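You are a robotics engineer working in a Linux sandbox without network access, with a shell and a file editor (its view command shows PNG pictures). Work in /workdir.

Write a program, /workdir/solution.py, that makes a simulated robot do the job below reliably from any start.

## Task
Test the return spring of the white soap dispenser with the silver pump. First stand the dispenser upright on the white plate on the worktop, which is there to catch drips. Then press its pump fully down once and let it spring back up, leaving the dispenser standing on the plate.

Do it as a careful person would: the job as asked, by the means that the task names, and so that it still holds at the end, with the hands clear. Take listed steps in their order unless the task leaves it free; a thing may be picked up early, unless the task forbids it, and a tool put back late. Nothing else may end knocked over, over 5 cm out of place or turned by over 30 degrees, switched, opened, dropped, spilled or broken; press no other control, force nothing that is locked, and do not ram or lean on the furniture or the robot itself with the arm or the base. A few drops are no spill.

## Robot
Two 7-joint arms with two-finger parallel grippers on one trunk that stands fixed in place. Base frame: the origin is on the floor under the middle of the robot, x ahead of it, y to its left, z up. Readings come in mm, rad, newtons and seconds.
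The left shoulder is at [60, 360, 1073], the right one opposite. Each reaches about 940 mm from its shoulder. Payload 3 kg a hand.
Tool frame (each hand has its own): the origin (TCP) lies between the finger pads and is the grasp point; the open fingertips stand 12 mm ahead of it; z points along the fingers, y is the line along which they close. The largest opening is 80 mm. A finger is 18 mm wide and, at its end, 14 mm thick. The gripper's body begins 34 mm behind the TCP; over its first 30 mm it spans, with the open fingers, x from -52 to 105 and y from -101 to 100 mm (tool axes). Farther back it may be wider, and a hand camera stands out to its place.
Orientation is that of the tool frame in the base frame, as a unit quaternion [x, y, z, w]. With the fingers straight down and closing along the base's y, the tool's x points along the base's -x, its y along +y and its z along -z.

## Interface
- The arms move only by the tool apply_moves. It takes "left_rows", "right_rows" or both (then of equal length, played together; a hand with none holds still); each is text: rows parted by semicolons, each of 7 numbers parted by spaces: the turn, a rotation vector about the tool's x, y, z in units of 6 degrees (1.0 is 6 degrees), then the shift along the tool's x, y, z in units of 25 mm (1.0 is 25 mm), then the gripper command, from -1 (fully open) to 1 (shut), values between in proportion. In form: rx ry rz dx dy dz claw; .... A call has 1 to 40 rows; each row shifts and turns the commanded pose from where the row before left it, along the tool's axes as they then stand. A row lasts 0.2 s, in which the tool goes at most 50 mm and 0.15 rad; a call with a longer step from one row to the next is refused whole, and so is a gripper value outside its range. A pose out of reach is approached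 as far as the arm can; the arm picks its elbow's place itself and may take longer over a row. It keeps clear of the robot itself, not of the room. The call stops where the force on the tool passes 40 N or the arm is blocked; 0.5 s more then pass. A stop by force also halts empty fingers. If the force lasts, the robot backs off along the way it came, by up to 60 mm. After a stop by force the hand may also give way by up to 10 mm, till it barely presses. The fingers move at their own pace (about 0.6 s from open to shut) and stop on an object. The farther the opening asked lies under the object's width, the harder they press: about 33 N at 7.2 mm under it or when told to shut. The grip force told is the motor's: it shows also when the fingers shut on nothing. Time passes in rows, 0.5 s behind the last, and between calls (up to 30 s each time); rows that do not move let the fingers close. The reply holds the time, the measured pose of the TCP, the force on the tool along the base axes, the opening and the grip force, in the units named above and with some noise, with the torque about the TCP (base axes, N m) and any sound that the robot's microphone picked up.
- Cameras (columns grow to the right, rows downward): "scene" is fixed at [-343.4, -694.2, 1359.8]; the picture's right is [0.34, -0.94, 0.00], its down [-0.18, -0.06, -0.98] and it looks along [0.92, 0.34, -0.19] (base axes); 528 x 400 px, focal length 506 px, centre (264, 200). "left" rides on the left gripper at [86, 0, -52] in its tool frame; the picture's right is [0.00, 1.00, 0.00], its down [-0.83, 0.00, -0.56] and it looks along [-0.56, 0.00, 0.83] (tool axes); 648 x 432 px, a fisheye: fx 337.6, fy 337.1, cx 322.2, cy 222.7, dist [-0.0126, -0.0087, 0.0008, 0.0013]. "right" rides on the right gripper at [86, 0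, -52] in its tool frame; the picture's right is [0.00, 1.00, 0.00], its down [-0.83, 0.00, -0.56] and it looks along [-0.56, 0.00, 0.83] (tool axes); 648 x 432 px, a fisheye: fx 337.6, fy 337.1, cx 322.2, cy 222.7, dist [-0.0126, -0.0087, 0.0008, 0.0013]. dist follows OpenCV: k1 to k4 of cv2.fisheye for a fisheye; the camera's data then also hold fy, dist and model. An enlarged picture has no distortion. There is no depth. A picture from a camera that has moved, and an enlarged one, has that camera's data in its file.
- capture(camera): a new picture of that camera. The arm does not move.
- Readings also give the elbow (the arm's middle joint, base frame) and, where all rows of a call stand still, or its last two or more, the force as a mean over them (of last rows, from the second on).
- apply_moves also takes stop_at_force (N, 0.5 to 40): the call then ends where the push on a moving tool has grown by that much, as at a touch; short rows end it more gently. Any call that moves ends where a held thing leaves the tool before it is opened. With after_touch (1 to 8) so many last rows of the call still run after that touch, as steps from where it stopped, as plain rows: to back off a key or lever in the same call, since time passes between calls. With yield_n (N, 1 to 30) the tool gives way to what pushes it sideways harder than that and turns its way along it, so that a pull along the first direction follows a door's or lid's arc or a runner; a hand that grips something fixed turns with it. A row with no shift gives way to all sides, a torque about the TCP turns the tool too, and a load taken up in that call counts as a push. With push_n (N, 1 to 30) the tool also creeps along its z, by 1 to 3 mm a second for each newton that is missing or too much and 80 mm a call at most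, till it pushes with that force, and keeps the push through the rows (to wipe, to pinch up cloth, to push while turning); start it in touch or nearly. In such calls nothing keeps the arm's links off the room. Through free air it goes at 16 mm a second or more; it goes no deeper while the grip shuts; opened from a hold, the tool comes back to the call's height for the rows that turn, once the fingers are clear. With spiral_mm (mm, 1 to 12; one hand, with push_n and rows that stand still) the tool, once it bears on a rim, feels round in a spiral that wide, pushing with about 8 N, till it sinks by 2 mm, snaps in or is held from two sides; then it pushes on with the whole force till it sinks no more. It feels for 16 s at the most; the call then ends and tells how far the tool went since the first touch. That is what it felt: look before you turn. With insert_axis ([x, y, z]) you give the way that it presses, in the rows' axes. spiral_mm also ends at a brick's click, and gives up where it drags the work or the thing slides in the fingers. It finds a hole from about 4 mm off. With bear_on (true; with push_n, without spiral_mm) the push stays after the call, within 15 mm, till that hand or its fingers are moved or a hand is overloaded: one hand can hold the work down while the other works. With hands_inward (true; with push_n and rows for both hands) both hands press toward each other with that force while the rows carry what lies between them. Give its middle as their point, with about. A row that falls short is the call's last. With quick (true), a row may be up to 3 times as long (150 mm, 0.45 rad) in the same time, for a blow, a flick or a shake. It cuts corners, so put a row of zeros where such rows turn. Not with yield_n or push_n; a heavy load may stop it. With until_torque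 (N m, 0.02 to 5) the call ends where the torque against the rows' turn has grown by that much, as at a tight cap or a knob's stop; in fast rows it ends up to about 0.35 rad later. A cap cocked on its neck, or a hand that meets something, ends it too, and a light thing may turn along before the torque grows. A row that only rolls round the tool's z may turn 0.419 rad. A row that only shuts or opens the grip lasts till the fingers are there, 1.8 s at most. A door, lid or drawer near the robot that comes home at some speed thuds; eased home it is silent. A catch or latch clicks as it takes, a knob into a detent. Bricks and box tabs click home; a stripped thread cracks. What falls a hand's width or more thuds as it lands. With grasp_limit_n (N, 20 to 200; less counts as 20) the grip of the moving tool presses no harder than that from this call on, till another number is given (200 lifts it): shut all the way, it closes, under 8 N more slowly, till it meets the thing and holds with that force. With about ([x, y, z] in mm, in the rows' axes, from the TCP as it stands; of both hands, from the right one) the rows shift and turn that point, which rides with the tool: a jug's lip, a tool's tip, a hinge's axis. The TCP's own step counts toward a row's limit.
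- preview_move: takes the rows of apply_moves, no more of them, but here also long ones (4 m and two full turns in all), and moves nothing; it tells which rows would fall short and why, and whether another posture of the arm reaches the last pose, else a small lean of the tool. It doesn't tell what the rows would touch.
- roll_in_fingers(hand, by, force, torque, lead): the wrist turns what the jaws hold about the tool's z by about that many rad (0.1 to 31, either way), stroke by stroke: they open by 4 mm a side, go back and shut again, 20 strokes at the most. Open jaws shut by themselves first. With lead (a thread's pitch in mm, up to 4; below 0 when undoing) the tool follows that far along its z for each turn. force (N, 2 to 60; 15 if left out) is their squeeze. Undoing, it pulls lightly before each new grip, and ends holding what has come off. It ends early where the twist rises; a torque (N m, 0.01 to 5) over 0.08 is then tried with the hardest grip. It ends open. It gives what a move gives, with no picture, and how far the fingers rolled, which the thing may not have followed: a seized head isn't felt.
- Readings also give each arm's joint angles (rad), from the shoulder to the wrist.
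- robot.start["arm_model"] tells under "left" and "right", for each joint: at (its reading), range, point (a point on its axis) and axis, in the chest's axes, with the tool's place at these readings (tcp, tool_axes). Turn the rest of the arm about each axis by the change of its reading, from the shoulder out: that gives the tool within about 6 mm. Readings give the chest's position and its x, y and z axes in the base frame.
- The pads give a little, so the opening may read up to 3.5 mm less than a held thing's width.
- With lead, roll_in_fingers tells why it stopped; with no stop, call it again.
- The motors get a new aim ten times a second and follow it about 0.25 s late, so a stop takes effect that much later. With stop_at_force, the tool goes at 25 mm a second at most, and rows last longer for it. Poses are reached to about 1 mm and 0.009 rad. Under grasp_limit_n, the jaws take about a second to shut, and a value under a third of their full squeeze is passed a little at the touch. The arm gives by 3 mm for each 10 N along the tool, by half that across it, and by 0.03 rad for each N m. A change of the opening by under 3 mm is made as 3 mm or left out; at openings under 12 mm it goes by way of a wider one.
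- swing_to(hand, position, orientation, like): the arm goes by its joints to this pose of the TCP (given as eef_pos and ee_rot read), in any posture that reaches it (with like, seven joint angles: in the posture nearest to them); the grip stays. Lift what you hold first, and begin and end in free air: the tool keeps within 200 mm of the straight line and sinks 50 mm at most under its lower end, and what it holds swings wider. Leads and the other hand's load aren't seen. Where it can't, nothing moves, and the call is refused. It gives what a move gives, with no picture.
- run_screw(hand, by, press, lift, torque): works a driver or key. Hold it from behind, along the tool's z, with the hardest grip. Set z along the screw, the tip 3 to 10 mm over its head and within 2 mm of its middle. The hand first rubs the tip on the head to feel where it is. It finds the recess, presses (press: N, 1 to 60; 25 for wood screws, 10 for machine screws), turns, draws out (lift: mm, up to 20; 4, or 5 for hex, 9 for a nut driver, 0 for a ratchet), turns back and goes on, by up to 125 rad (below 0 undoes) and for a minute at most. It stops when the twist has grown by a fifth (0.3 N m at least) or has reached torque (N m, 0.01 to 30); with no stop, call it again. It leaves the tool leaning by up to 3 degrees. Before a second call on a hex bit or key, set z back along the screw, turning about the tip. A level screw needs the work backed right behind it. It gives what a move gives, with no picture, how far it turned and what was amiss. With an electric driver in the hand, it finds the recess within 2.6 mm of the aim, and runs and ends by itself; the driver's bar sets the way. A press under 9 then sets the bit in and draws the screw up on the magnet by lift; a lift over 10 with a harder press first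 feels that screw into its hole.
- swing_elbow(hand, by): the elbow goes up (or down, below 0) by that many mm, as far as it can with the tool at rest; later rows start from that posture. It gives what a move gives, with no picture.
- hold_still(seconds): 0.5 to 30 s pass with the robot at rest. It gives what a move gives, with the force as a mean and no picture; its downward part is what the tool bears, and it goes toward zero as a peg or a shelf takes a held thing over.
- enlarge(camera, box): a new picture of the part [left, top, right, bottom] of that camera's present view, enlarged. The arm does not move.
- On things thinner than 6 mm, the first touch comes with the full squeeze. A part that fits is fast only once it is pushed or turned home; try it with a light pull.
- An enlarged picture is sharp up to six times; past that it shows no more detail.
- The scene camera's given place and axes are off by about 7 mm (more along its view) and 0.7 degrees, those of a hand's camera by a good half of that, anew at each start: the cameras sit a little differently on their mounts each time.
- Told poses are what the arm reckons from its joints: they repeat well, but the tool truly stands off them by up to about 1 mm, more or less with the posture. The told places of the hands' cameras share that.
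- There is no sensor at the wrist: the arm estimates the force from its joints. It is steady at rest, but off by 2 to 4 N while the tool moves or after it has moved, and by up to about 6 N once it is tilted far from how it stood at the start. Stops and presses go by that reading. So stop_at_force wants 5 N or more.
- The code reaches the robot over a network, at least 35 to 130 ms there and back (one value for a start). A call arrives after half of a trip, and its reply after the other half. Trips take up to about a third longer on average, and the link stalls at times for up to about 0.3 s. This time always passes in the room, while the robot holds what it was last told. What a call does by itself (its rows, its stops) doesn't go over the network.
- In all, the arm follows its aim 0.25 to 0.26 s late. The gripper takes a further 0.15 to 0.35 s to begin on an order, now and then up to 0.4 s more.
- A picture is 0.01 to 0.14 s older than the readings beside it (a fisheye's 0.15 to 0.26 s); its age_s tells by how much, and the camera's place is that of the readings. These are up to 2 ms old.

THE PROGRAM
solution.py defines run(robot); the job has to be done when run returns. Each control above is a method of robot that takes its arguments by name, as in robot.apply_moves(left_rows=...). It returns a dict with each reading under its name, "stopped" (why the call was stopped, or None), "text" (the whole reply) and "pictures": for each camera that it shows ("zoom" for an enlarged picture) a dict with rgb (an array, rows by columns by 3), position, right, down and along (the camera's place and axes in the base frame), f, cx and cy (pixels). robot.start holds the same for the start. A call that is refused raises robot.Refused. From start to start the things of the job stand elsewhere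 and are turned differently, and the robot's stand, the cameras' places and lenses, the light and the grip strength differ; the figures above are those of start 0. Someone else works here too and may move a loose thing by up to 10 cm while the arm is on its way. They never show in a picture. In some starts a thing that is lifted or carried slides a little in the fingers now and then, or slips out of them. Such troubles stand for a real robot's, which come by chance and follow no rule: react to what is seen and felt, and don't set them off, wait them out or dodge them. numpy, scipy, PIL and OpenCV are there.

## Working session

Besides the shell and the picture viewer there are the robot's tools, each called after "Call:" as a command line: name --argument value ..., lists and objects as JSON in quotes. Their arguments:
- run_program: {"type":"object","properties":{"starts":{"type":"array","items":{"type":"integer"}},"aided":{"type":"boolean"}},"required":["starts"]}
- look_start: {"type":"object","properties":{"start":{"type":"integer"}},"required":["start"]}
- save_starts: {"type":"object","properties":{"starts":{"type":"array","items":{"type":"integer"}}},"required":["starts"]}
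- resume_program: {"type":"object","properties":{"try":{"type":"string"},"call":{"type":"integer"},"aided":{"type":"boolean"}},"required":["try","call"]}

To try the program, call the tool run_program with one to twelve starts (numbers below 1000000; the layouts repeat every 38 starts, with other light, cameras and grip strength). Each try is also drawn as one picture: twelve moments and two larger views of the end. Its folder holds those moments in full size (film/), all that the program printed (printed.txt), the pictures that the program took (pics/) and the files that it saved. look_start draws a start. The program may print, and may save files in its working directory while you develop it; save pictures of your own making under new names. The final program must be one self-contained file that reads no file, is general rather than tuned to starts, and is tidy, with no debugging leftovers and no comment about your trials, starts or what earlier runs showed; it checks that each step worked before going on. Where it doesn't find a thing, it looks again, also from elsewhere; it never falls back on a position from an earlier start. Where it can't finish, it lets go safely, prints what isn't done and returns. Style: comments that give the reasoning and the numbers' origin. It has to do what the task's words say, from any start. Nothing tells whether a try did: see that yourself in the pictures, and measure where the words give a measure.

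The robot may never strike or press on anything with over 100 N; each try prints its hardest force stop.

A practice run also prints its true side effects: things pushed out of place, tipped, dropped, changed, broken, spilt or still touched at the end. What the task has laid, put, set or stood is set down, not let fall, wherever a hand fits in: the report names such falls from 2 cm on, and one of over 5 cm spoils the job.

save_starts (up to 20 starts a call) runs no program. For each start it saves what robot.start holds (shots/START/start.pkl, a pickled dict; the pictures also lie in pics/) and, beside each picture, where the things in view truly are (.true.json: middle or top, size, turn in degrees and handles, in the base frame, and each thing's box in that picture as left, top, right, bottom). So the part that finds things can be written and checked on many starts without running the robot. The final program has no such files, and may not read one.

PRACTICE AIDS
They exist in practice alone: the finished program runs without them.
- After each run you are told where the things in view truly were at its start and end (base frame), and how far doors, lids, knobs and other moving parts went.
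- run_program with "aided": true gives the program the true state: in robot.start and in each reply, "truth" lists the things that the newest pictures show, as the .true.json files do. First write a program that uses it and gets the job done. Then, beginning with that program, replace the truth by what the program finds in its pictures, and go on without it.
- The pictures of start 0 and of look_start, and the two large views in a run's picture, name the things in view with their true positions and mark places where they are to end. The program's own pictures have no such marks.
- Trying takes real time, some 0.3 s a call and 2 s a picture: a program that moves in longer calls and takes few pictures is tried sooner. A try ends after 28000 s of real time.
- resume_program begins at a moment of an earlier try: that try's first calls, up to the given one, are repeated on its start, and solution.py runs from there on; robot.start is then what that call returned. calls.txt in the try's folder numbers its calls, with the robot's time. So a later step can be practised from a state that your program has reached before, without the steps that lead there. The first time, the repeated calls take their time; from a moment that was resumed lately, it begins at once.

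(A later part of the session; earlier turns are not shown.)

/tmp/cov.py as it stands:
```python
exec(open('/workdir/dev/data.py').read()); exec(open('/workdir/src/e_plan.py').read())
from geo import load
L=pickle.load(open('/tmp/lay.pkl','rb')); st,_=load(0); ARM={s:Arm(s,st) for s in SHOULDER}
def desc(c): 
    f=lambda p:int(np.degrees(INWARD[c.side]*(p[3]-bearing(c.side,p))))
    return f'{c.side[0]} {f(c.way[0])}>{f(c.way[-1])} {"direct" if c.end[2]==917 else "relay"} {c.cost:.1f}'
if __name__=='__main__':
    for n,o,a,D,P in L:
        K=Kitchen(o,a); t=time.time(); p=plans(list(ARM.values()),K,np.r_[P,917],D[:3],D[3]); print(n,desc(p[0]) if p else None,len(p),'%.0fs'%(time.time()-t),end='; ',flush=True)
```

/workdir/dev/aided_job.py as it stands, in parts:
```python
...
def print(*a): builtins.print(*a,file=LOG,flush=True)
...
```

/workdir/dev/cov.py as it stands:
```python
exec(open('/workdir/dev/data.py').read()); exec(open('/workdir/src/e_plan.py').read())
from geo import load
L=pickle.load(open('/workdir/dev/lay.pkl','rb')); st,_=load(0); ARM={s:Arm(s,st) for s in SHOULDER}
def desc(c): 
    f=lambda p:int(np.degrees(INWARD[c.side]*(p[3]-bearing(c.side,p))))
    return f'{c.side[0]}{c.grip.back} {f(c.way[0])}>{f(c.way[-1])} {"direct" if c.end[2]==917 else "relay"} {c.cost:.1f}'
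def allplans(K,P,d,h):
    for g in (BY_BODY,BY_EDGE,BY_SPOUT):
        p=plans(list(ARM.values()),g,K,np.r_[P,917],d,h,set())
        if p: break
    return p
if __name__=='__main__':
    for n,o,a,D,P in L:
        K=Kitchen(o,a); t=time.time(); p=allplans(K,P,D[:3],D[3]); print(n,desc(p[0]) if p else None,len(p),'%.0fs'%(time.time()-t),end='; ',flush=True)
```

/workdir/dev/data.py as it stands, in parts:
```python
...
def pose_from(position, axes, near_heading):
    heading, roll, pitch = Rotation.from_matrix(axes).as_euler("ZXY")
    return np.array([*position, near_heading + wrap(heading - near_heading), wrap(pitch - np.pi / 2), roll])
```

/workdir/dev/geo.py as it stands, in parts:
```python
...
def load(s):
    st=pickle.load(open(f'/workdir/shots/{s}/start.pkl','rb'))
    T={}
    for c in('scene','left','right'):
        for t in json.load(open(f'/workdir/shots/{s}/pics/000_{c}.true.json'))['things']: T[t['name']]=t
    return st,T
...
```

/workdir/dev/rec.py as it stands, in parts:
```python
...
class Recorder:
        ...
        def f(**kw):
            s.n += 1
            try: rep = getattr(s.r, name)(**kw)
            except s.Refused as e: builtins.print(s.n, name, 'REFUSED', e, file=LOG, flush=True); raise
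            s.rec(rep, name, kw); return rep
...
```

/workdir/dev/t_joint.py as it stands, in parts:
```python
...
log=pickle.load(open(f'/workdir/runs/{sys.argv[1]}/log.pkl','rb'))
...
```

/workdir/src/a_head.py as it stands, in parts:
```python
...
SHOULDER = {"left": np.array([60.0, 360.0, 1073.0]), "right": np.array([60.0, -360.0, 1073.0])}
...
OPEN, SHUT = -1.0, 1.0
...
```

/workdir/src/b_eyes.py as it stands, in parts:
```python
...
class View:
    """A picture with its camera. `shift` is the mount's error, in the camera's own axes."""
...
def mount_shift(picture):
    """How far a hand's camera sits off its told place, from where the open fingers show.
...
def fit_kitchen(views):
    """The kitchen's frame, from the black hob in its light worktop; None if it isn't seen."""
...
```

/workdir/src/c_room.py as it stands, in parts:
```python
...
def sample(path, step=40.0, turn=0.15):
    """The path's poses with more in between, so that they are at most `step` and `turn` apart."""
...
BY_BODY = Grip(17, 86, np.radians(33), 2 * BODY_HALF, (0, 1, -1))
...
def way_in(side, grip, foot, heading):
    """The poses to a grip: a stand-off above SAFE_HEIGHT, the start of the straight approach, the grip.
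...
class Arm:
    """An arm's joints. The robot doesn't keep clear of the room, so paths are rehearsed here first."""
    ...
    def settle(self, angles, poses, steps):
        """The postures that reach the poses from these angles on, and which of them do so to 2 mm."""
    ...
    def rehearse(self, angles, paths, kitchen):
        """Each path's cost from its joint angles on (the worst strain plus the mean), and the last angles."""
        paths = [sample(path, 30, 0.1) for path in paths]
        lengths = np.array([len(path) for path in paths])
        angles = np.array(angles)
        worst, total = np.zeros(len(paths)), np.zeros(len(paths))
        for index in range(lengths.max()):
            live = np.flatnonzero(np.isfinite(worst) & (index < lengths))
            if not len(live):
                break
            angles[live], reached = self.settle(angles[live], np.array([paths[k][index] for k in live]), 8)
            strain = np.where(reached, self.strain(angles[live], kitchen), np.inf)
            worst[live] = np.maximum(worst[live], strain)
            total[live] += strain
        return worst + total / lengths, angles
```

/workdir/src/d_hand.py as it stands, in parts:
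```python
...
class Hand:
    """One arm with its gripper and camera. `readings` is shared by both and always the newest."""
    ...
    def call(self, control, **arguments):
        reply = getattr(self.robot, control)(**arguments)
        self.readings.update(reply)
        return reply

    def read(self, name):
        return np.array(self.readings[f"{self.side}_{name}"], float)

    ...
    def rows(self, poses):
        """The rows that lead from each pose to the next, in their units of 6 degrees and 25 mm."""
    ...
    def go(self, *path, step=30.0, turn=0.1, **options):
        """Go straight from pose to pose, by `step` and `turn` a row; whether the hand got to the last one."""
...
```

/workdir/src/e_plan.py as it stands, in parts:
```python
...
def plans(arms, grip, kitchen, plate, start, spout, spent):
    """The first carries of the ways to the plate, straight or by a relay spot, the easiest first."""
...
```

```bash
cd /workdir && awk '$1>=76 && $1<=90' runs/021_start116/log.txt | cut -c1-200; echo; grep -n "" runs/021_start132/log.txt | grep -B8 -A14 "15.50" | cut -c1-210; echo; grep -B1 -A5 "plan right17 2.[39]" runs/021_start132/log.txt | cut -c1-260
```

```text
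76 captu 116.3 l [278.0, 713.2, 1026.3] F [-0.2, 0.2, -2.4] gap 73.4 | D [268.0, 727.0, 1004.0] -145.0 0 P [206.0, 774.0] pump -0.0  
77 apply 119.0 l [248.8, 738.3, 1027.8] F [0.6, -0.2, -2.3] gap 73.4 | D [237.0, 750.0, 1005.0] -137.0 1 P [206.0, 774.0] pump -0.0  
78 captu 119.0 l [248.8, 738.3, 1027.8] F [0.6, -0.2, -2.3] gap 73.4 | D [237.0, 750.0, 1005.0] -137.0 1 P [206.0, 774.0] pump -0.0  
79 apply 121.8 l [217.2, 763.6, 1027.7] F [-0.9, 0.9, -2.9] gap 73.4 | D [204.0, 775.0, 1005.0] -131.0 1 P [206.0, 774.0] pump -0.0  
80 captu 121.8 l [217.2, 763.6, 1027.7] F [-0.9, 0.9, -2.9] gap 73.4 | D [204.0, 775.0, 1005.0] -131.0 1 P [206.0, 774.0] pump -0.0  
81 captu 121.8 l [217.2, 763.6, 1027.7] F [-0.9, 0.9, -2.9] gap 73.4 | D [204.0, 775.0, 1005.0] -131.0 1 P [206.0, 774.0] pump -0.0  
82 apply 123.2 l [216.9, 763.8, 1024.5] F [-1.2, 1.0, -2.9] gap 73.4 | D [204.0, 775.0, 1002.0] -131.0 1 P [206.0, 774.0] pump -0.0  
83 apply 125.0 l [215.7, 765.6, 1011.2] F [-0.7, 0.3, -2.5] gap 73.4 | D [203.0, 776.0, 989.0] -131.0 1 P [206.0, 774.0] pump -0.0  
84 apply 126.7 l [215.3, 766.4, 1003.7] F [-0.6, -0.1, -3.0] gap 73.4 | D [202.0, 777.0, 981.0] -131.0 1 P [206.0, 774.0] pump -0.0 stopped in row 6 (left hand): the force on the tool changed by as mu
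85 apply 128.8 l [215.3, 766.4, 1003.7] F [-0.9, -0.2, 1.4] gap 79.9 | D [202.0, 777.0, 981.0] -131.0 0 P [206.0, 774.0] pump -0.0  
86 apply 129.6 l [217.8, 765.4, 1006.3] F [-0.9, -0.5, 1.1] gap 79.9 | D [202.0, 777.0, 981.0] -131.0 0 P [206.0, 774.0] pump -0.0  
87 apply 130.3 l [219.2, 764.5, 1015.1] F [-1.5, -0.6, 0.4] gap 79.9 | D [202.0, 777.0, 981.0] -131.0 0 P [206.0, 774.0] pump -0.0  
88 swing 133.6 l [-66.3, 584.9, 1155.7] F [-1.8, 0.5, 0.8] gap 79.9 | D [207.0, 780.0, 981.0] -125.0 0 P [202.0, 774.0] pump -0.0  
89 swing 137.2 l [123.7, 674.1, 1230.3] F [0.6, 1.3, 0.5] gap 79.9 | D [207.0, 780.0, 981.0] -125.0 0 P [202.0, 774.0] pump -0.0  
90 captu 137.2 l [123.7, 674.1, 1230.3] F [0.6, 1.3, 0.5] gap 79.9 | D [207.0, 780.0, 981.0] -125.0 0 P [202.0, 774.0] pump -0.0  

314:199 apply 377.3 l [734.3, -99.8, 1015.1] F [0.0, -1.5, -6.6] gap 72.2 | D [752.0, -106.0, 993.0] -21.0 0 P [726.0, 325.0] pump -0.0  
315:200 captu 377.3 l [734.3, -99.8, 1015.1] F [0.0, -1.5, -6.6] gap 72.2 | D [752.0, -106.0, 993.0] -21.0 0 P [726.0, 325.0] pump -0.0  
316:  # haul 0 True 0.50 0.50
317:201 apply 380.0 l [730.9, -61.1, 1014.6] F [1.0, -3.5, -6.5] gap 72.2 | D [749.0, -66.0, 992.0] -16.0 0 P [726.0, 325.0] pump -0.0  
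318:202 captu 380.0 l [730.9, -61.1, 1014.6] F [1.0, -3.5, -6.5] gap 72.2 | D [749.0, -66.0, 992.0] -16.0 0 P [726.0, 325.0] pump -0.0  
319:  # haul 0 True 0.50 0.50
320:203 apply 382.0 l [729.3, -39.1, 1016.4] F [1.5, -1.2, -1.6] gap 75.8 | D [747.0, -42.0, 980.0] -15.0 0 P [726.0, 325.0] pump -0.0 stopped in row 7 (left hand): the force on the tool changed by as much as w
321:204 captu 382.0 l [729.3, -39.1, 1016.4] F [1.5, -1.2, -1.6] gap 75.8 | D [747.0, -44.0, 980.0] -15.0 0 P [726.0, 325.0] pump -0.0  
322:  # haul 0 True 15.50 0.50
323:205 apply 384.0 l [728.9, -39.3, 1015.6] F [0.3, -2.1, -1.8] gap 80.0 | D [747.0, -44.0, 980.0] -14.0 0 P [726.0, 325.0] pump -0.0  
324:206 apply 386.4 l [672.8, -25.7, 1053.6] F [0.3, -1.9, -1.1] gap 80.0 | D [747.0, -44.0, 980.0] -14.0 0 P [726.0, 325.0] pump -0.0  
325:207 apply 388.8 l [586.7, 22.2, 1148.2] F [0.2, -2.1, -0.9] gap 80.0 | D [747.0, -44.0, 980.0] -14.0 0 P [726.0, 325.0] pump -0.0  
326:208 swing 391.9 l [603.5, 373.7, 1230.0] F [1.8, -0.7, 1.1] gap 80.0 | D [747.0, -44.0, 980.0] -14.0 0 P [726.0, 325.0] pump -0.0  
327:209 captu 391.9 l [603.5, 373.7, 1230.0] F [1.8, -0.7, 1.1] gap 80.0 | D [747.0, -44.0, 980.0] -14.0 0 P [726.0, 325.0] pump -0.0  
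328:  # plate [721.28, 323.93, 917.0] 0.69
329:210 swing 395.6 l [346.4, 337.2, 1232.0] F [0.4, 0.9, 0.7] gap 80.0 | D [747.0, -44.0, 980.0] -14.0 0 P [726.0, 325.0] pump -0.0  
330:211 swing 398.2 l [326.3, 406.9, 1270.5] F [0.3, -1.5, -1.3] gap 80.0 | D [747.0, -44.0, 980.0] -14.0 0 P [726.0, 325.0] pump -0.0  
331:212 swing 401.8 r [654.5, -135.1, 1229.3] F [-0.4, -0.8, -1.9] gap 80.0 | D [747.0, -44.0, 980.0] -14.0 0 P [726.0, 325.0] pump -0.0  
332:213 captu 401.8 r [654.5, -135.1, 1229.3] F [-0.4, -0.8, -1.9] gap 80.0 | D [747.0, -44.0, 980.0] -14.0 0 P [726.0, 325.0] pump -0.0  
333:  # disp [744.1, -46.2, 916.0, -14.6, 0.0, 0.0] 0.57
334:214 enlar 401.8 r [654.5, -135.1, 1229.3] F [-0.4, -0.8, -1.9] gap 80.0 | D [747.0, -44.0, 980.0] -14.0 0 P [726.0, 325.0] pump -0.0  
335:  # disp [745.1, -44.6, 916.0, -14.5, 0.0, 0.0] 0.62
336:215 swing 404.4 r [652.9, -135.9, 1229.8] F [0.9, 0.7, -1.1] gap 80.0 | D [747.0, -44.0, 980.0] -14.0 0 P [726.0, 325.0] pump -0.0  

  # spout [0.0, 0.0, 0.23, 0.0]
  # plan right17 2.37 [723.49, 323.92, 917.0] -15.00
35 swing 83.5 r [325.7, -407.1, 1270.3] F [0.9, -1.2, -0.6] gap 80.0 | D [673.0, -812.0, 974.0] -119.0 0 P [726.0, 325.0] pump -0.0  
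36 swing 87.6 r [70.5, -720.9, 1182.8] F [0.2, 2.4, -0.5] gap 80.0 | D [673.0, -812.0, 974.0] -119.0 0 P [726.0, 325.0] pump -0.0  
  # plan right17 2.92 [723.49, 323.92, 917.0] -15.00
37 swing 95.4 r [204.3, -835.8, 1257.6] F [0.0, 1.3, 0.6] gap 80.0 | D [673.0, -812.0, 974.0] -119.0 0 P [726.0, 325.0] pump -0.0  
38 swing 100.0 r [325.5, -407.3, 1270.2] F [0.0, -0.5, -1.4] gap 80.0 | D [673.0, -812.0, 974.0] -119.0 0 P [726.0, 325.0] pump -0.0  
39 swing 102.8 r [272.0, -551.3, 1317.7] F [0.2, 1.9, -2.2] gap 80.0 | D [673.0, -812.0, 974.0] -119.0 0 P [726.0, 325.0] pump -0.0  
  # plan right17 3.05 [723.49, 323.92, 917.0] 20.00
40 swing 110.9 r [261.5, -788.0, 1124.1] F [0.3, -0.2, -1.4] gap 80.0 | D [673.0, -812.0, 974.0] -119.0 0 P [726.0, 325.0] pump -0.0  
```

```bash
cd /workdir && sed -n 78,90p runs/021_start116/calls.txt | cut -c1-330; grep -n "plan\|preview" runs/021_start116/log.txt | cut -c1-250; python - <<'E'
import pickle,numpy as np
L=pickle.load(open('runs/021_start116/log.pkl','rb'))
m=L[0]['read']['arm_model']['left']; print(np.array(m['range']).T)
for e in L:
    if 60<=e['n']<=91: print(e['n'],e['read']['left_joint angles'],e['read']['left_elbow'],e['read']['left_eef_pos'])
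E
```

```text
78 119.0 s capture
79 121.8 s apply_moves
80 121.8 s capture
81 121.9 s capture
82 123.2 s apply_moves
83 125.0 s apply_moves
84 126.7 s apply_moves
85 128.8 s apply_moves
86 129.6 s apply_moves
87 130.3 s apply_moves
88 133.6 s swing_to
89 137.2 s swing_to
90 137.3 s capture
16:  # plan left17 2.97 [206.02, 774.11, 917.0] -65.00
20:14 preview every row is in reach
142:  # pressplan [203.1, 786.8, 1096.1, 130.7, 82.0, 0.0]
144:95 preview every row is in reach
[[-2.86234 -1.72788 -2.86234  0.10472 -2.86234 -0.57596 -3.64774]
 [ 2.86234  1.72788  2.86234  3.03687  2.86234  3.12414  2.07694]]
60 [1.164, -0.885, -1.229, 2.684, -1.934, 1.47, 2.072] [42.1, 599.0, 1294.1] [505.6, 521.3, 1014.8]
62 [1.124, -0.991, -1.223, 2.716, -1.937, 1.606, 2.07] [22.0, 618.1, 1268.9] [480.2, 547.9, 1015.0]
64 [1.105, -1.121, -1.234, 2.738, -1.965, 1.773, 2.068] [6.9, 638.1, 1235.0] [454.7, 574.2, 1014.5]
66 [1.089, -1.265, -1.239, 2.766, -1.998, 1.96, 2.072] [-7.0, 656.0, 1194.0] [425.5, 596.6, 1015.4]
68 [1.061, -1.386, -1.246, 2.784, -2.037, 2.119, 2.068] [-21.1, 665.0, 1157.0] [396.2, 620.1, 1014.9]
70 [1.031, -1.499, -1.251, 2.791, -2.073, 2.267, 2.073] [-33.0, 669.0, 1121.0] [366.1, 642.3, 1015.0]
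72 [0.991, -1.555, -1.22, 2.773, -2.068, 2.368, 2.072] [-48.0, 665.9, 1106.2] [337.2, 666.4, 1026.5]
74 [0.958, -1.639, -1.223, 2.758, -2.115, 2.484, 2.068] [-59.0, 664.1, 1079.0] [307.1, 689.8, 1027.4]
76 [0.92, -1.693, -1.239, 2.738, -2.182, 2.569, 2.07] [-69.9, 659.3, 1060.9] [278.0, 713.2, 1026.3]
78 [0.881, -1.724, -1.237, 2.69, -2.203, 2.63, 2.072] [-81.0, 653.9, 1050.9] [248.8, 738.3, 1027.8]
80 [0.812, -1.717, -1.251, 2.653, -2.229, 2.637, 2.072] [-101.0, 643.0, 1052.1] [217.2, 763.6, 1027.7]
81 [0.812, -1.717, -1.251, 2.653, -2.229, 2.637, 2.072] [-101.0, 643.0, 1052.1] [217.2, 763.6, 1027.7]
90 [-2.128, -0.93, 0.436, 2.365, 0.431, 1.593, -0.935] [200.0, 201.0, 1322.0] [123.7, 674.1, 1230.3]
```

View /workdir/runs/021_start116/film.png

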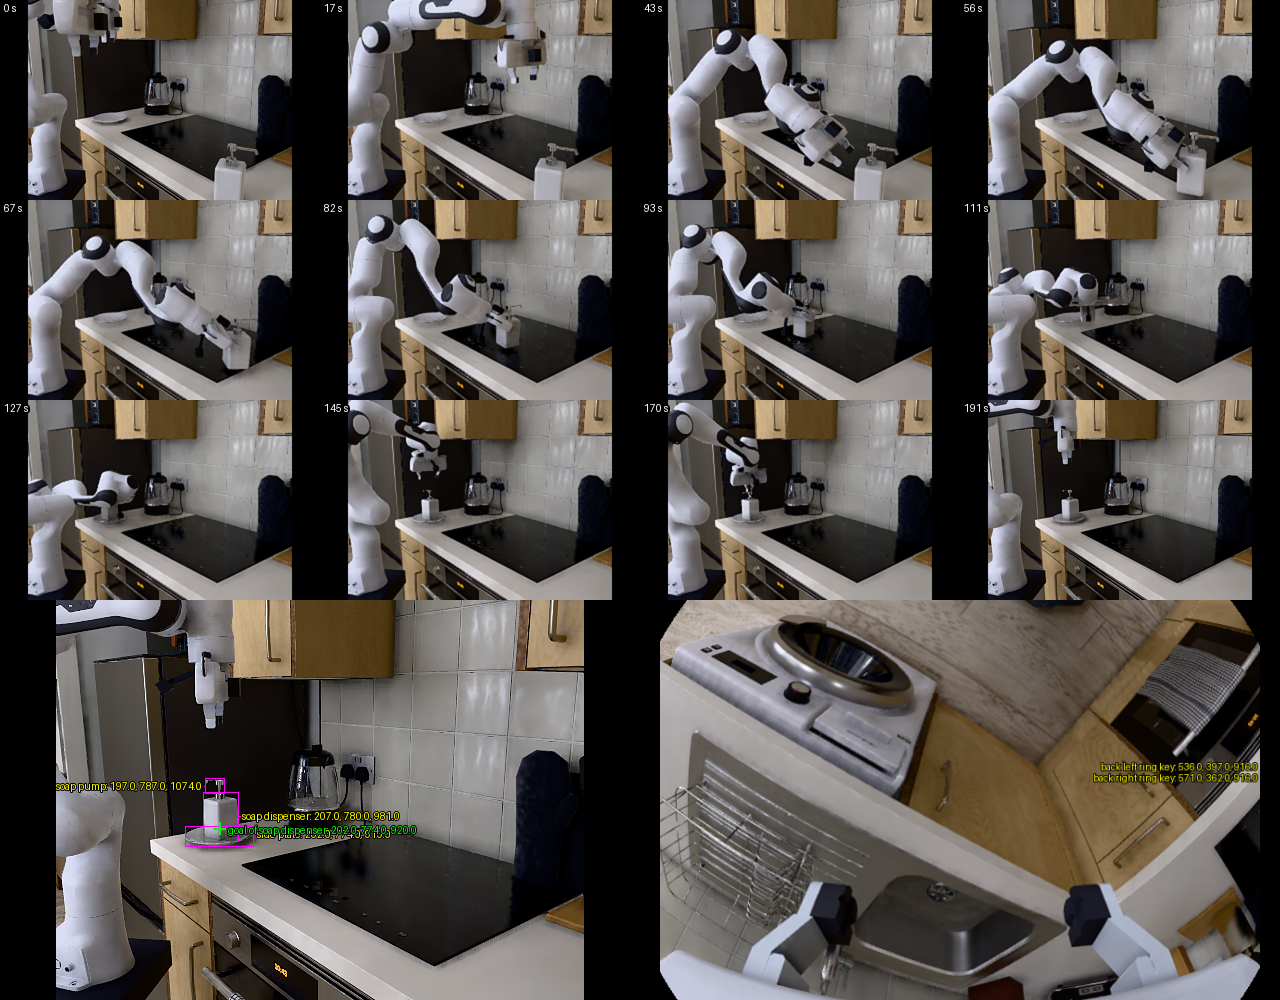

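```bash
cd /workdir && cat dev/cov3.py dev/t_joint.py; cat > /tmp/m.py <<'E'
exec(open('/workdir/dev/data.py').read()); exec(open('/workdir/src/e_plan.py').read())
for d in sorted(glob.glob('/workdir/runs/01[5-9]*')+glob.glob('/workdir/runs/02*')):
    L=pickle.load(open(d+'/log.pkl','rb')); st=L[0]['read']; ARM={s:Arm(s,st) for s in SHOULDER}
    K=fit_kitchen([View(L[0]['pictures'][s]) for s in SHOULDER])
    seqs=[]
    for e in L[1:]:
        tags=[n[0] for n in e.get('notes',[])]
        c=list(e['pictures'])[0]
        if 'close' in tags and e['notes'][0][1]<.4: seqs.append((c,[]))
        if ('close' in tags or 'haul' in tags) and seqs:
            r=e['read']; seqs[-1][1].append((np.array(r[c+'_joint angles']),pose_from(np.array(r[c+'_eef_pos']),Rotation.from_quat(r[c+'_ee_rot']).as_matrix(),0)))
    for c,S in seqs:
        if len(S)<7: continue
        A=ARM[c]; Q=np.array([s[0] for s in S]); P=np.array([s[1] for s in S]); P[:,3]=np.unwrap(P[:,3])
        q=Q[:1]; M=[q[0]]
        for a,b in zip(P,P[1:]):
            for p in sample([a,b],30,.1)[1:]: q,_=A.settle(q,p[None],8)
            M.append(q[0])
        M=np.array(M); f=lambda Q:np.minimum(Q-A.low,A.high-Q).min(0)
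        if min(f(Q).min(),f(M).min())<.25: print(d[-12:],c[0],len(S),'real',f(Q),'model',f(M),'dev %.2f'%np.abs(M-Q).max())
E
OMP_NUM_THREADS=1 python /tmp/m.py
```

```text
import sys
__name__='x'
exec(open('/workdir/dev/cov.py').read())
rng=np.random.default_rng(int(sys.argv[1])); costs=[]
for n,o,a,D,P in L:
    K=Kitchen(o,a)
    for k in range(3):
        while True:
            d=D[:3]+rng.uniform(55,100)*unit(a+rng.uniform(-2.2,.6)); u,v,_=K.from_base(d)
            if u>-50 and v<-335 and (u<242 or v<-600): break
        p=allplans(K,P,d,D[3])
        c=p[0].cost if p else 99; costs.append(c)
        if c>7 or p[0].grip is not BY_BODY: print(n,round(np.degrees(a)),K.from_base(d).round()[:2],'dist',[round(np.linalg.norm((d-s)[:2])) for s in SHOULDER.values()],'spout in',round(np.degrees(wrap(D[3]-bearing('right',d)))),desc(p[0]) if p else None,flush=True)
print(sys.argv[1:],np.percentile(costs,[25,50,75,90]).round(1))
import sys
exec(open('/workdir/dev/data.py').read()); exec(open('/workdir/src/e_plan.py').read())
from geo import load
np.set_printoptions(precision=2,suppress=True,linewidth=200)
st,_=load(0); ARM={s:Arm(s,st) for s in SHOULDER}
print(ARM['left'].low,ARM['left'].high)
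log=pickle.load(open(f'/workdir/runs/{sys.argv[1]}/log.pkl','rb'))
for e in log:
    if int(sys.argv[2])<=e['n']<=int(sys.argv[3]) and e.get('tag') in('haul','gripped','close'):
        side=list(e['pictures'])[0]; q=np.array(e['read'][side+'_joint angles'])
        print(e['n'],e['tag'],side,np.array(e['read'][side+'_eef_pos']),q,np.array(e['read'][side+'_elbow']))
/015_start40 l 34 real [1.21 0.61 1.07 0.17 2.52 0.38 0.77] model [1.21 0.65 1.04 0.17 2.47 0.38 0.71] dev 0.19
/015_start41 l 25 real [1.13 0.83 0.89 0.27 2.39 1.17 0.29] model [1.09 0.83 0.81 0.29 2.24 1.22 0.19] dev 0.20
/015_start43 l 7 real [1.42 1.11 1.65 0.95 2.19 1.38 0.15] model [1.41 1.1  1.65 0.94 2.21 1.37 0.16] dev 0.01
/015_start47 l 13 real [2.33 0.85 2.29 1.12 1.44 0.66 0.13] model [2.34 0.85 2.29 1.12 1.44 0.66 0.13] dev 0.02
/015_start47 l 24 real [0.93 0.82 0.73 0.12 2.36 1.12 0.3 ] model [0.91 0.84 0.69 0.13 2.34 1.14 0.26] dev 0.09
/015_start78 l 33 real [1.31 0.59 1.21 0.13 1.63 0.11 1.75] model [1.31 0.58 1.22 0.13 1.65 0.12 1.76] dev 0.04
/016_start43 l 14 real [2.   0.84 2.36 1.04 1.84 1.16 0.18] model [2.   0.84 2.37 1.04 1.84 1.16 0.18] dev 0.01
/016_start43 l 27 real [0.95 0.79 0.68 0.09 1.88 1.15 0.  ] model [0.77 0.99 0.36 0.12 1.92 1.33 0.01] dev 0.44
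/016_start52 r 30 real [1.8  1.02 2.06 1.01 1.57 1.1  0.07] model [1.81 1.02 2.09 1.01 1.57 1.1  0.07] dev 0.03
/017_start48 l 30 real [0.9  0.77 0.7  0.1  1.67 1.   0.  ] model [0.71 0.77 0.38 0.13 1.67 1.21 0.01] dev 0.48
/018_start47 l 9 real [1.86 0.67 1.91 1.07 1.61 0.27 0.48] model [1.9  0.77 1.98 0.86 0.89 0.05 0.25] dev 1.39
020_start123 l 28 real [ 0.97  0.78  0.75  0.13  1.79  1.13 -0.  ] model [0.79 0.78 0.5  0.16 1.79 1.32 0.  ] dev 0.46
020_start124 l 24 real [1.02 0.82 0.76 0.14 2.   1.18 0.13] model [0.85 1.05 0.44 0.18 2.   1.35 0.01] dev 0.46
020_start125 l 8 real [1.38 0.97 1.3  0.56 1.97 1.2  0.  ] model [1.35 1.31 1.25 0.6  1.99 1.38 0.  ] dev 0.45
020_start125 l 11 real [1.25 0.98 1.12 0.56 2.06 1.17 0.  ] model [1.14 1.21 0.99 0.58 2.04 1.29 0.01] dev 0.38
020_start125 l 24 real [ 1.02  0.77  0.67  0.07  1.79  1.13 -0.  ] model [1.12 0.97 0.96 0.1  1.95 1.31 0.  ] dev 3.15
020_start126 l 11 real [2.5  0.82 2.18 1.1  1.31 0.66 0.14] model [2.5  0.82 2.18 1.1  1.32 0.65 0.14] dev 0.06
020_start126 l 26 real [1.26 0.8  0.91 0.3  2.32 1.13 0.26] model [1.23 0.8  0.84 0.32 2.25 1.17 0.2 ] dev 0.17
020_start127 l 19 real [ 1.39  1.03  1.7   0.84  1.85  1.46 -0.  ] model [1.39 1.03 1.68 0.83 1.86 1.45 0.  ] dev 0.02
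020_start132 r 8 real [1.87 0.96 1.61 1.12 2.28 1.45 0.24] model [1.87 0.96 1.61 1.12 2.28 1.45 0.24] dev 0.01
020_start132 r 36 real [0.4  0.45 0.25 0.53 2.53 0.35 1.29] model [0.4  0.47 0.17 0.53 2.53 0.35 1.29] dev 0.15
020_start134 l 29 real [ 0.99  0.7   0.77  0.14  1.84  1.16 -0.01] model [0.79 0.7  0.47 0.18 1.84 1.34 0.  ] dev 0.49
020_start136 l 18 real [1.39 1.04 1.87 0.94 1.9  1.44 0.02] model [1.39 1.03 1.84 0.94 1.92 1.42 0.03] dev 0.06
020_start139 l 12 real [ 1.8   1.23  1.82  0.53  0.74  0.67 -0.01] model [1.78 1.19 1.8  0.53 0.73 0.67 0.  ] dev 0.13
021_start114 r 33 real [2.03 0.75 2.17 0.91 1.42 0.81 0.04] model [2.02 0.75 2.17 0.91 1.43 0.81 0.05] dev 0.03
021_start116 l 32 real [ 0.26  0.    0.75  0.25  0.63  0.49 -0.  ] model [1.27 0.18 1.24 0.24 1.54 0.2  1.14] dev 3.27
021_start127 l 19 real [1.39 1.05 1.68 0.84 1.87 1.44 0.  ] model [1.39 1.04 1.68 0.84 1.88 1.44 0.  ] dev 0.05
021_start132 r 11 real [2.54 0.81 2.15 1.05 2.06 1.46 0.19] model [2.54 0.81 2.15 1.04 2.06 1.46 0.19] dev 0.01
021_start132 l 16 real [2.72 1.11 2.25 0.8  0.99 0.83 0.03] model [2.68 1.11 2.22 0.8  0.98 0.83 0.03] dev 0.05
021_start136 l 19 real [1.39 1.03 1.85 0.95 1.91 1.42 0.03] model [1.39 1.03 1.84 0.95 1.92 1.42 0.04] dev 0.02
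```

```bash
cd /workdir && cat dev/exp2.py; cat > /tmp/exp.py <<'E'

def run(robot):
    np.set_printoptions(precision=2,suppress=True,linewidth=200)
    h=Hand.__new__(Hand); h.robot=robot; h.readings=dict(robot.start); h.side='left'; h.claw=OPEN; h.grip=BY_BODY
    def show(t): p=h.pose; print(t,p[:3],np.degrees(p[3:]),h.read('joint angles'),h.read('elbow'))
    show('start'); d=h.held
    so,clear,_=way_in('left',BY_BODY,d[:3],d[3]); print(clear[:3],so[:3])
    print(robot.preview_move(**h.rows(sample([h.pose,clear,so],10,.05)))['text'][:600])
    print(robot.preview_move(**h.rows(sample([h.pose,clear,so])))['text'][:600])
    for by in (100,-100,100):
        try: r=h.call('swing_elbow',hand='left',by=by); print(r['text'][:200]); show('elbow')
        except robot.Refused as e: print('refused',e)
    for k in range(14):
        ok=h.go(clear,step=10); show(ok)
        if k==0: print(h.readings['text'][:400])
        if ok: break
    for k in range(14):
        ok=h.go(so,step=20); show(ok)
        if ok: break
E
cat src/a_head.py src/b_eyes.py src/c_room.py src/d_hand.py /tmp/exp.py | grep -v '^ *note(' > solution.py
```

```text
def run(robot):
    import pickle
    robot.start.update(pickle.loads(MODEL))
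    readings=dict(robot.start); h=Hand.__new__(Hand); h.robot,h.readings,h.side,h.claw=robot,readings,'left',SHUT
    def show(tag,r=None): print(tag,h.read('eef_pos'),h.read('joint angles'),(readings['text'].split('\n')[0] if r is None else r)[:230])
    p=h.pose
    show('prev',robot.preview_move(**h.rows(sample([p,raised(p,-20)],3)))['text'])
    h.go(raised(p,-8),step=3); show('down')
    h.go(p+(16,-13,0,0,0,0),step=12); show('back')
    h.call('swing_elbow',hand='left',by=-30); show('elbow')
    h.go(raised(h.pose,-8),step=3); show('down')
```

Call:
resume_program --try "021_start116" --call 85 --aided true

```text
start 116: the program ran to its end; ended at 153 s after 33 calls; force stops 0; side effects: none; picture: runs/022_start116/film.png
truly, at the start (base frame, mm): soap dispenser middle [767.0, 47.0, 974.0], turned 73.0 degrees; side plate middle [206.0, 774.0, 919.0], turned 45.0 degrees; soap pump middle [779.0, 44.0, 1067.0], slid to -0.0 (shut 0.0, open 13.0)
truly, at the end (base frame, mm): soap dispenser middle [202.0, 777.0, 981.0], turned -131.0 degrees; side plate middle [206.0, 774.0, 919.0], turned 45.0 degrees; soap pump middle [193.0, 785.0, 1074.0], slid to -0.0 (shut 0.0, open 13.0); kettle drawer middle [287.0, 784.0, 793.0], slid to 0.0 (shut 0.0, open 404.0); kettle lid middle [445.0, 969.0, 1138.0], turned to -0.0 degrees (shut 0.0, open 80.0); glass kettle middle [426.0, 994.0, 1032.0], turned -53.0 degrees; kettle base middle [444.0, 970.0, 918.0], turned -53.0 degrees; kettle switch middle [381.0, 1054.0, 937.0], turned to -0.0 degrees (shut 0.0, open 14.0); front left ring key middle [465.0, 468.0, 916.0], slid to -0.0 (shut 0.0, open 2.0); microwave cord middle [408.0, 1124.0, 1147.0]; kettle cord middle [580.0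, 956.0, 944.0]; microwave plug middle [544.0, 1042.0, 1070.0], turned -45.0 degrees; kettle plug middle [592.0, 994.0, 1070.0], turned -45.0 degrees; left kettle socket switch middle [566.0, 1033.0, 1111.0], turned to 16.0 degrees (shut 0.0, open 16.0); right kettle socket switch middle [583.0, 1016.0, 1111.0], turned to 16.0 degrees (shut 0.0, open 16.0); front right ring key middle [501.0, 433.0, 916.0], slid to -0.0 (shut 0.0, open 2.0)
truly, parts that move: soap pump slides from 0 (shut) to 13 (open) mm: -0 at the start, -0 to -0 on the way, -0 at the end; kettle lid turns from 0 (shut) to 80 (open) degrees: -0 at the start, -0 to -0 on the way, -0 at the end; front left ring key slides from 0 (shut) to 2 (open) mm: -0 at the start, -0 to -0 on the way, -0 at the end; front right ring key slides from 0 (shut) to 2 (open) mm: -0 at the start, -0 to -0 on the way, -0 at the end; back left ring key slides from 0 (shut) to 2 (open) mm: -0 at the start, -0 to -0 on the way, -0 at the end; back right ring key slides from 0 (shut) to 2 (open) mm: -0 at the start, -0 to -0 on the way, -0 at the end; hob plus key slides from 0 (shut) to 2 (open) mm: -0 at the start, -0 to -0 on the way, -0 at the end; hob power key slides from 0 (shut) to 2 (open) mm: -0 at the start, -0 to -0 on the way, -0 at the end

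False [ 233.1  752.6 1026.2] [133.04  31.81   0.97] [ 0.87 -1.71 -1.26  2.65 -2.22  2.66  2.08] [ -85.2  652.2 1053. ]
False [ 234.1  751.6 1027.2] [133.04  31.81   0.97] [ 0.87 -1.71 -1.25  2.65 -2.22  2.67  2.09] [ -84.1  653.1 1053.8]
False [ 235.3  750.9 1028.5] [133.04  31.81   0.97] [ 0.88 -1.72 -1.25  2.65 -2.23  2.68  2.08] [ -81.2  654.1 1051.2]
False [ 235.5  750.6 1029.6] [133.04  31.81   0.97] [ 0.88 -1.72 -1.25  2.65 -2.23  2.68  2.08] [ -81.   653.9 1052. ]
False [ 237.1  749.3 1031.4] [132.63  31.74   1.07] [ 0.89 -1.72 -1.24  2.65 -2.22  2.68  2.08] [ -80.   654.1 1053. ]
False [ 238.3  748.4 1032.4] [132.56  31.79   0.94] [ 0.89 -1.72 -1.24  2.65 -2.22  2.68  2.08] [ -77.9  655.  1052.9]
False [ 239.2  748.6 1033.4] [132.56  31.79   0.94] [ 0.9  -1.72 -1.24  2.65 -2.22  2.69  2.08] [ -76.9  655.9 1053. ]
False [ 240.   747.7 1037.3] [132.45  32.46   1.44] [ 0.91 -1.72 -1.22  2.64 -2.2   2.69  2.07] [ -73.9  657.  1053. ]
False [ 239.8  748.  1040.2] [132.39  33.23   1.27] [ 0.91 -1.73 -1.2   2.63 -2.19  2.69  2.07] [ -73.7  656.9 1052.1]
False [ 240.   748.2 1044. ] [132.16  33.9    1.65] [ 0.91 -1.72 -1.19  2.62 -2.15  2.68  2.07] [ -75.   657.1 1056.1]
False [ 240.1  748.1 1048.4] [132.13  34.8    1.54] [ 0.91 -1.73 -1.17  2.62 -2.14  2.68  2.07] [ -74.1  657.  1055.9]
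False [ 241.7  748.9 1052.3] [132.02  35.74   1.62] [ 0.92 -1.72 -1.15  2.6  -2.11  2.67  2.08] [ -74.   658.1 1059.9]
False [ 241.5  748.8 1056.1] [131.53  36.53   1.5 ] [ 0.91 -1.72 -1.13  2.6  -2.1   2.67  2.07] [ -75.   657.1 1059.9]
False [ 241.7  748.7 1059. ] [131.46  37.74   1.69] [ 0.92 -1.73 -1.12  2.59 -2.08  2.67  2.06] [ -74.   657.9 1058.1]
False [ 242.5  749.  1062.8] [131.48  38.35   1.53] [ 0.92 -1.72 -1.1   2.58 -2.06  2.66  2.07] [ -74.2  658.  1062.1]
False [ 242.4  748.9 1065.9] [131.33  39.23   1.74] [ 0.93 -1.73 -1.09  2.57 -2.04  2.67  2.07] [ -73.   658.  1060.9]
False [ 242.4  748.8 1069.2] [131.23  40.06   1.7 ] [ 0.93 -1.74 -1.07  2.56 -2.03  2.67  2.07] [ -71.9  659.  1060.9]
False [ 243.3  749.2 1071.2] [131.32  40.39   2.06] [ 0.94 -1.73 -1.06  2.55 -2.02  2.67  2.07] [ -68.9  660.3 1061. ]
False [ 243.   749.  1073.5] [130.84  41.19   1.92] [ 0.93 -1.73 -1.06  2.55 -2.    2.65  2.07] [ -73.1  657.8 1064. ]
False [ 244.2  749.1 1076.1] [130.7   41.63   1.77] [ 0.94 -1.73 -1.04  2.54 -1.99  2.65  2.07] [ -71.1  659.1 1065.1]
False [ 243.6  749.2 1078.2] [130.81  42.1    2.06] [ 0.94 -1.73 -1.04  2.54 -1.98  2.66  2.07] [ -71.1  659.1 1065.1]
```

```bash
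cd /workdir && head -c 3500 runs/022_start116/printed.txt
```

```text
start [ 215.4  766.2 1003.7] [134.59  32.29   0.2 ] [ 0.78 -1.71 -1.32  2.67 -2.27  2.59  2.09] [-109.8  637.9 1048.2]
[ 255.65  724.94 1042.04] [ 262.17  718.33 1135.92]
left hand would fall short: row 1, 3, 5, 7, 9, 11, 13, 15, 17 (row 1: joint 2, 7 at its end (1 is at the shoulder); short by 7.0 mm and 0.0 rad; another posture of the arm reaches the last pose)
left hand would fall short: row 1, 2, 3, 4, 5, 6 (row 1: joint 2, 7 at its end (1 is at the shoulder); short by 31.0 mm and 0.017 rad; another posture of the arm reaches the last pose)
time: 129.8
left_eef_pos: [215.4, 766.2, 1003.7]
left_ee_rot: [0.808, -0.339, -0.446, -0.185]
left_contact_force: [-0.9, -0.3, 1.4]
left_wrist_torque: [-0.1, 0.06, -0.47]
left_finger_gap: 79.9
left_fi
elbow [ 215.4  766.2 1003.7] [134.59  32.29   0.2 ] [ 0.78 -1.71 -1.32  2.67 -2.27  2.59  2.09] [-109.8  637.9 1048.2]
time: 130.6
left_eef_pos: [215.4, 766.2, 1003.7]
left_ee_rot: [0.808, -0.339, -0.446, -0.185]
left_contact_force: [-0.9, -0.3, 1.4]
left_wrist_torque: [-0.09, 0.05, -0.46]
left_finger_gap: 79.9
left_f
elbow [ 215.4  766.2 1003.7] [134.59  32.29   0.2 ] [ 0.78 -1.71 -1.32  2.67 -2.27  2.59  2.09] [-109.8  637.9 1048.2]
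time: 131.5
left_eef_pos: [215.4, 766.2, 1003.7]
left_ee_rot: [0.808, -0.339, -0.446, -0.185]
left_contact_force: [-0.9, -0.3, 1.5]
left_wrist_torque: [-0.11, 0.06, -0.45]
left_finger_gap: 79.9
left_f
elbow [ 215.4  766.2 1003.7] [134.59  32.29   0.2 ] [ 0.78 -1.71 -1.32  2.67 -2.27  2.59  2.09] [-109.8  637.9 1048.2]
False [ 217.5  765.7 1006.5] [134.57  32.38   0.16] [ 0.79 -1.72 -1.32  2.67 -2.28  2.61  2.08] [-106.2  640.  1044.9]
time: 132.2
left_eef_pos: [217.5, 765.7, 1006.5]
left_ee_rot: [0.808, -0.339, -0.445, -0.185]
left_contact_force: [-1.2, -0.2, 1.0]
left_wrist_torque: [-0.08, 0.04, -0.48]
left_finger_gap: 79.9
left_finger_force: 0.0
left_joint angles: [0.787, -1.724, -1.316, 2.669, -2.279, 2.606, 2.077]
left_elbow: [-106.2, 640.0, 1044.9]
left hand out of reach, approached as far as the arm can: row 1 (row 1: joi
False [ 221.6  761.2 1012.1] [134.01  32.01   0.62] [ 0.81 -1.72 -1.3   2.67 -2.26  2.62  2.08] [-101.   643.  1048.1]
False [ 224.5  759.5 1015. ] [133.57  32.04   0.57] [ 0.82 -1.72 -1.29  2.67 -2.25  2.63  2.08] [ -98.1  645.  1049. ]
False [ 225.8  758.  1017.8] [133.57  32.04   0.57] [ 0.83 -1.72 -1.28  2.66 -2.25  2.63  2.08] [ -96.1  646.1 1049.8]
False [ 228.1  756.2 1020.6] [133.59  31.67   1.  ] [ 0.84 -1.71 -1.28  2.66 -2.24  2.65  2.08] [ -91.1  649.  1051. ]
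False [ 230.2  755.3 1021.9] [133.13  31.79   0.92] [ 0.85 -1.71 -1.27  2.66 -2.24  2.65  2.08] [ -89.9  649.  1053.2]
False [ 231.7  753.8 1024.2] [133.13  31.79   0.92] [ 0.86 -1.71 -1.26  2.66 -2.23  2.65  2.08] [ -88.1  650.9 1052.8]
False [ 233.1  752.6 1026.2] [133.04  31.81   0.97] [ 0.87 -1.71 -1.26  2.65 -2.22  2.66  2.08] [ -85.2  652.2 1053. ]
False [ 234.1  751.6 1027.2] [133.04  31.81   0.97] [ 0.87 -1.71 -1.25  2.65 -2.22  2.67  2.09] [ -84.1  653.1 1053.8]
False [ 235.3  750.9 1028.5] [133.04  31.81   0.97] [ 0.88 -1.72 -1.25  2.65 -2.23  2.68  2.08] [ -81.2  654.1 1051.2]
False [ 235.5  750.6 1029.6] [133.04  31.81   0.97] [ 0.88 -1.72 -1.25  2.65 -2.23  2.68  2.08] [ -81.   653.9 1052. ]
False [ 237.1  749.3 1031.4] [132.63  31.74   1.07] [ 0.89 -1.72 -1.24  2.65 -2.22  2.68  2.08] [ -80.   654.1 1053. ]
False [ 238.3  748.4 1032.4] [132.56  31.79   0.94] [ 0.89 -1.72 -1.24  2.65 -2.22  2.68  2.08] [ -77.9  655.  1052.9]
False [ 239.2  748.6 1033.4] [132.56  31.
```

```bash
cd /workdir && python - <<'E'
s=open('src/c_room.py').read()
old="""            angles[live], reached = self.settle(angles[live], np.array([paths[k][index] for k in live]), 8)
            strain = np.where(reached, self.strain(angles[live], kitchen), np.inf)
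"""
new="""            last = angles[live]
            angles[live], reached = self.settle(last, np.array([paths[k][index] for k in live]), 8)
            # So short a step turns no joint by 0.35 rad, unless by a leap to another posture, which rows don't make.
            reached &= np.abs(angles[live] - last).max(1) < 0.35
            strain = np.where(reached, self.strain(angles[live], kitchen), np.inf)
"""
assert old in s; open('src/c_room.py','w').write(s.replace(old,new))
E
cd dev; sed -i 's/^L=pickle/import os\nif os.environ.get("J7"):\n    _s=Arm.strain; Arm.strain=lambda self,a,k:np.where(np.minimum(a-self.low,self.high-a)[:,6]<float(os.environ["J7"]),np.inf,_s(self,a,k))\nL=pickle/' cov.py
export OMP_NUM_THREADS=1; (python cov.py > /tmp/a.txt &  J7=0.03 python cov.py > /tmp/b.txt; wait); cat /tmp/a.txt; echo; echo; cat /tmp/b.txt
```

```text
shot0 r17 -68>-15 direct 1.1 4 0s; shot1 r17 13>45 direct 1.0 7 0s; shot2 l17 -7>-67 direct 3.1 62 4s; shot3 r17 37>20 relay 3.5 101 4s; shot4 r17 16>20 direct 0.5 4 0s; shot5 l17 -39>-66 relay 4.3 93 5s; shot6 r17 41>20 direct 0.4 8 0s; shot7 r17 56>20 direct 0.7 5 0s; shot8 r17 53>20 direct 0.4 12 0s; shot9 l17 -11>-66 relay 4.5 70 4s; shot10 l17 -53>-67 direct 2.2 66 3s; shot11 l17 -4>-15 relay 5.9 108 6s; shot12 l17 -8>-66 relay 3.2 35 3s; shot13 r17 76>20 relay 3.9 45 2s; shot14 r17 -50>-40 direct 0.8 6 0s; shot15 r17 81>20 direct 0.3 6 0s; shot16 r17 25>45 direct 0.8 4 0s; shot17 r17 39>20 direct 0.4 6 0s; shot18 r17 101>-15 direct 2.5 70 5s; shot19 r17 98>45 direct 0.4 10 0s; shot20 l17 0>20 relay 5.1 44 3s; shot21 r17 101>20 direct 0.4 10 0s; shot22 r17 18>20 relay 3.4 58 3s; shot23 r17 57>20 direct 0.4 6 0s; shot24 r17 90>20 direct 0.3 9 0s; shot25 r17 -61>-40 relay 4.2 17 1s; shot26 r17 102>45 direct 0.4 10 0s; shot27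 r17 71>20 direct 0.4 12 0s; 

shot0 r17 -68>-15 direct 1.1 4 0s; shot1 r17 13>45 direct 1.0 4 0s; shot2 l17 -7>-67 direct 3.1 62 4s; shot3 r17 37>20 relay 3.5 101 4s; shot4 r17 16>20 direct 0.5 4 0s; shot5 l17 -39>-66 relay 4.7 83 4s; shot6 r17 41>20 direct 0.4 4 0s; shot7 r17 56>20 direct 0.7 4 0s; shot8 r17 53>20 direct 0.4 9 0s; shot9 l17 -11>-40 relay 4.7 56 3s; shot10 l17 38>20 relay 4.0 58 4s; shot11 r17 47>20 relay 11.8 98 6s; shot12 l17 -8>-66 relay 3.2 29 2s; shot13 r17 76>20 relay 4.6 45 2s; shot14 r17 -50>-40 direct 0.8 6 0s; shot15 r17 81>20 direct 0.3 6 0s; shot16 r17 25>45 direct 0.8 4 0s; shot17 r17 39>20 direct 0.4 6 0s; shot18 r17 101>-15 direct 2.5 67 5s; shot19 r17 98>45 direct 0.4 8 0s; shot20 l17 0>20 relay 5.1 44 3s; shot21 r17 101>20 direct 0.4 7 0s; shot22 r17 18>20 relay 3.4 49 3s; shot23 r17 57>20 direct 0.4 6 0s; shot24 r17 90>20 direct 0.3 6 0s; shot25 r17 -61>-66 relay 11.9 8 1s; shot26 r17 102>45 direct 0.4 10 0s; shot27 r17 71>20 direct 0.4 12 0s; 
```

```bash
cd /workdir && cat > /tmp/m.py <<'E'
exec(open('/workdir/dev/data.py').read()); exec(open('/workdir/src/e_plan.py').read())
L=pickle.load(open('/workdir/runs/021_start116/log.pkl','rb')); st=L[0]['read']; ARM={s:Arm(s,st) for s in SHOULDER}
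K=fit_kitchen([View(L[0]['pictures'][s],mount_shift(L[0]['pictures'][s])) for s in SHOULDER])
for e in L:
    for n in e.get('notes',[]):
        if n[0]=='still' and e['n']<14: g=n[1]
        if n[0]=='spout': q=np.argmax(n[1])
P=np.array([206.02, 774.11, 917.0])
ps=plans(list(ARM.values()),BY_BODY,K,P,g[:3],g[3]+q*np.pi/2,set())
for c in ps[:5]: print(c.side,c.cost,c.end,np.degrees(c.inward),c.posture)
c=ps[0]; A=ARM[c.side]; q=c.posture[None]
for p in sample([*way_in(c.side,c.grip,g[:3],c.way[0,3]),*c.way,*c.way_out],30,.1)[::1]:
    q,ok=A.settle(q,p[None],8); print(p[:3].round(),q[0],ok,A.strain(q,K))
for e in L:
    if 15<=e['n']<=62 and e.get('tag') in('haul','close'): print(e['n'],np.array(e['read']['left_eef_pos']).round(),np.array(e['read']['left_joint angles']))
E
OMP_NUM_THREADS=1 python /tmp/m.py | awk 'NR<=5 || NR%3==0'
```

```text
left 3.2709303820818425 [699.51 378.68 916.  ] 20.0 [ 0.2   0.49 -0.15  1.35  0.82  1.57 -1.93]
left 3.2801707525168124 [699.51 378.68 916.  ] 20.0 [-0.09  0.49  0.25  1.36  0.66  1.49 -1.86]
left 3.3325058471617224 [784.33 293.8  916.  ] 20.0 [ 0.2   0.49 -0.15  1.35  0.82  1.57 -1.93]
left 3.341746217596692 [784.33 293.8  916.  ] 20.0 [-0.09  0.49  0.25  1.36  0.66  1.49 -1.86]
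left 3.4816042559375058 [784.33 293.8  916.  ] 45.0 [ 0.2   0.49 -0.15  1.35  0.82  1.57 -1.93]
[ 711.  162. 1128.] [ 0.2   0.49 -0.15  1.35  0.82  1.57 -1.93] [ True] [0.]
[ 758.  134. 1072.] [ 0.15  0.75 -0.09  1.11  0.94  1.59 -1.94] [ True] [0.]
[ 784.   98. 1021.] [ 0.15  0.96 -0.04  0.89  1.    1.58 -1.91] [ True] [0.18]
[772.  60. 996.] [ 0.2   0.94 -0.04  0.98  1.02  1.49 -1.94] [ True] [0.43]
[ 779.   99. 1015.] [ 0.18  0.79 -0.06  1.2   1.07  1.37 -1.94] [ True] [0.01]
[ 788.  157. 1015.] [ 0.15  0.66 -0.09  1.42  1.17  1.19 -1.95] [ True] [0.]
[ 798.  215. 1015.] [ 0.14  0.58 -0.12  1.57  1.28  1.02 -1.94] [ True] [0.]
[ 792.  266. 1015.] [ 0.13  0.49 -0.14  1.72  1.4   0.84 -1.94] [ True] [0.]
[ 755.  306. 1015.] [ 0.14  0.34 -0.15  1.93  1.56  0.66 -2.  ] [ True] [0.]
[ 719.  345. 1015.] [ 0.14  0.23 -0.15  2.08  1.77  0.49 -2.08] [ True] [0.]
[ 683.  384. 1015.] [ 0.15  0.15 -0.16  2.18  2.04  0.33 -2.23] [ True] [0.]
[ 646.  396. 1027.] [ 0.14  0.03 -0.18  2.3   2.01  0.33 -2.23] [ True] [0.]
[ 597.  403. 1078.] [ 0.15 -0.21 -0.16  2.47  1.45  0.23 -1.68] [ True] [0.05]
[ 551.  403. 1134.] [-0.09 -0.45 -0.01  2.58  0.68  0.43 -0.96] [ True] [0.]
19 [ 666.   86. 1066.] [ 2.45 -0.41 -2.06  2.04 -1.81  0.19  1.51]
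28 [ 751.   51. 1015.] [ 2.6  -0.89 -2.04  1.74 -2.08  0.43  1.44]
34 [ 777.  162. 1014.] [ 2.46 -0.8  -2.04  1.81 -2.1   0.55  1.62]
40 [ 769.  262. 1014.] [ 2.31 -0.68 -2.04  1.92 -2.06  0.65  1.77]
46 [ 689.  340. 1015.] [ 2.03 -0.38 -1.92  2.21 -2.    0.66  2.04]
52 [ 610.  417. 1015.] [ 1.43 -0.44 -1.4   2.46 -1.93  0.89  2.07]
58 [ 532.  496. 1015.] [ 1.18 -0.74 -1.23  2.64 -1.92  1.28  2.07]
```

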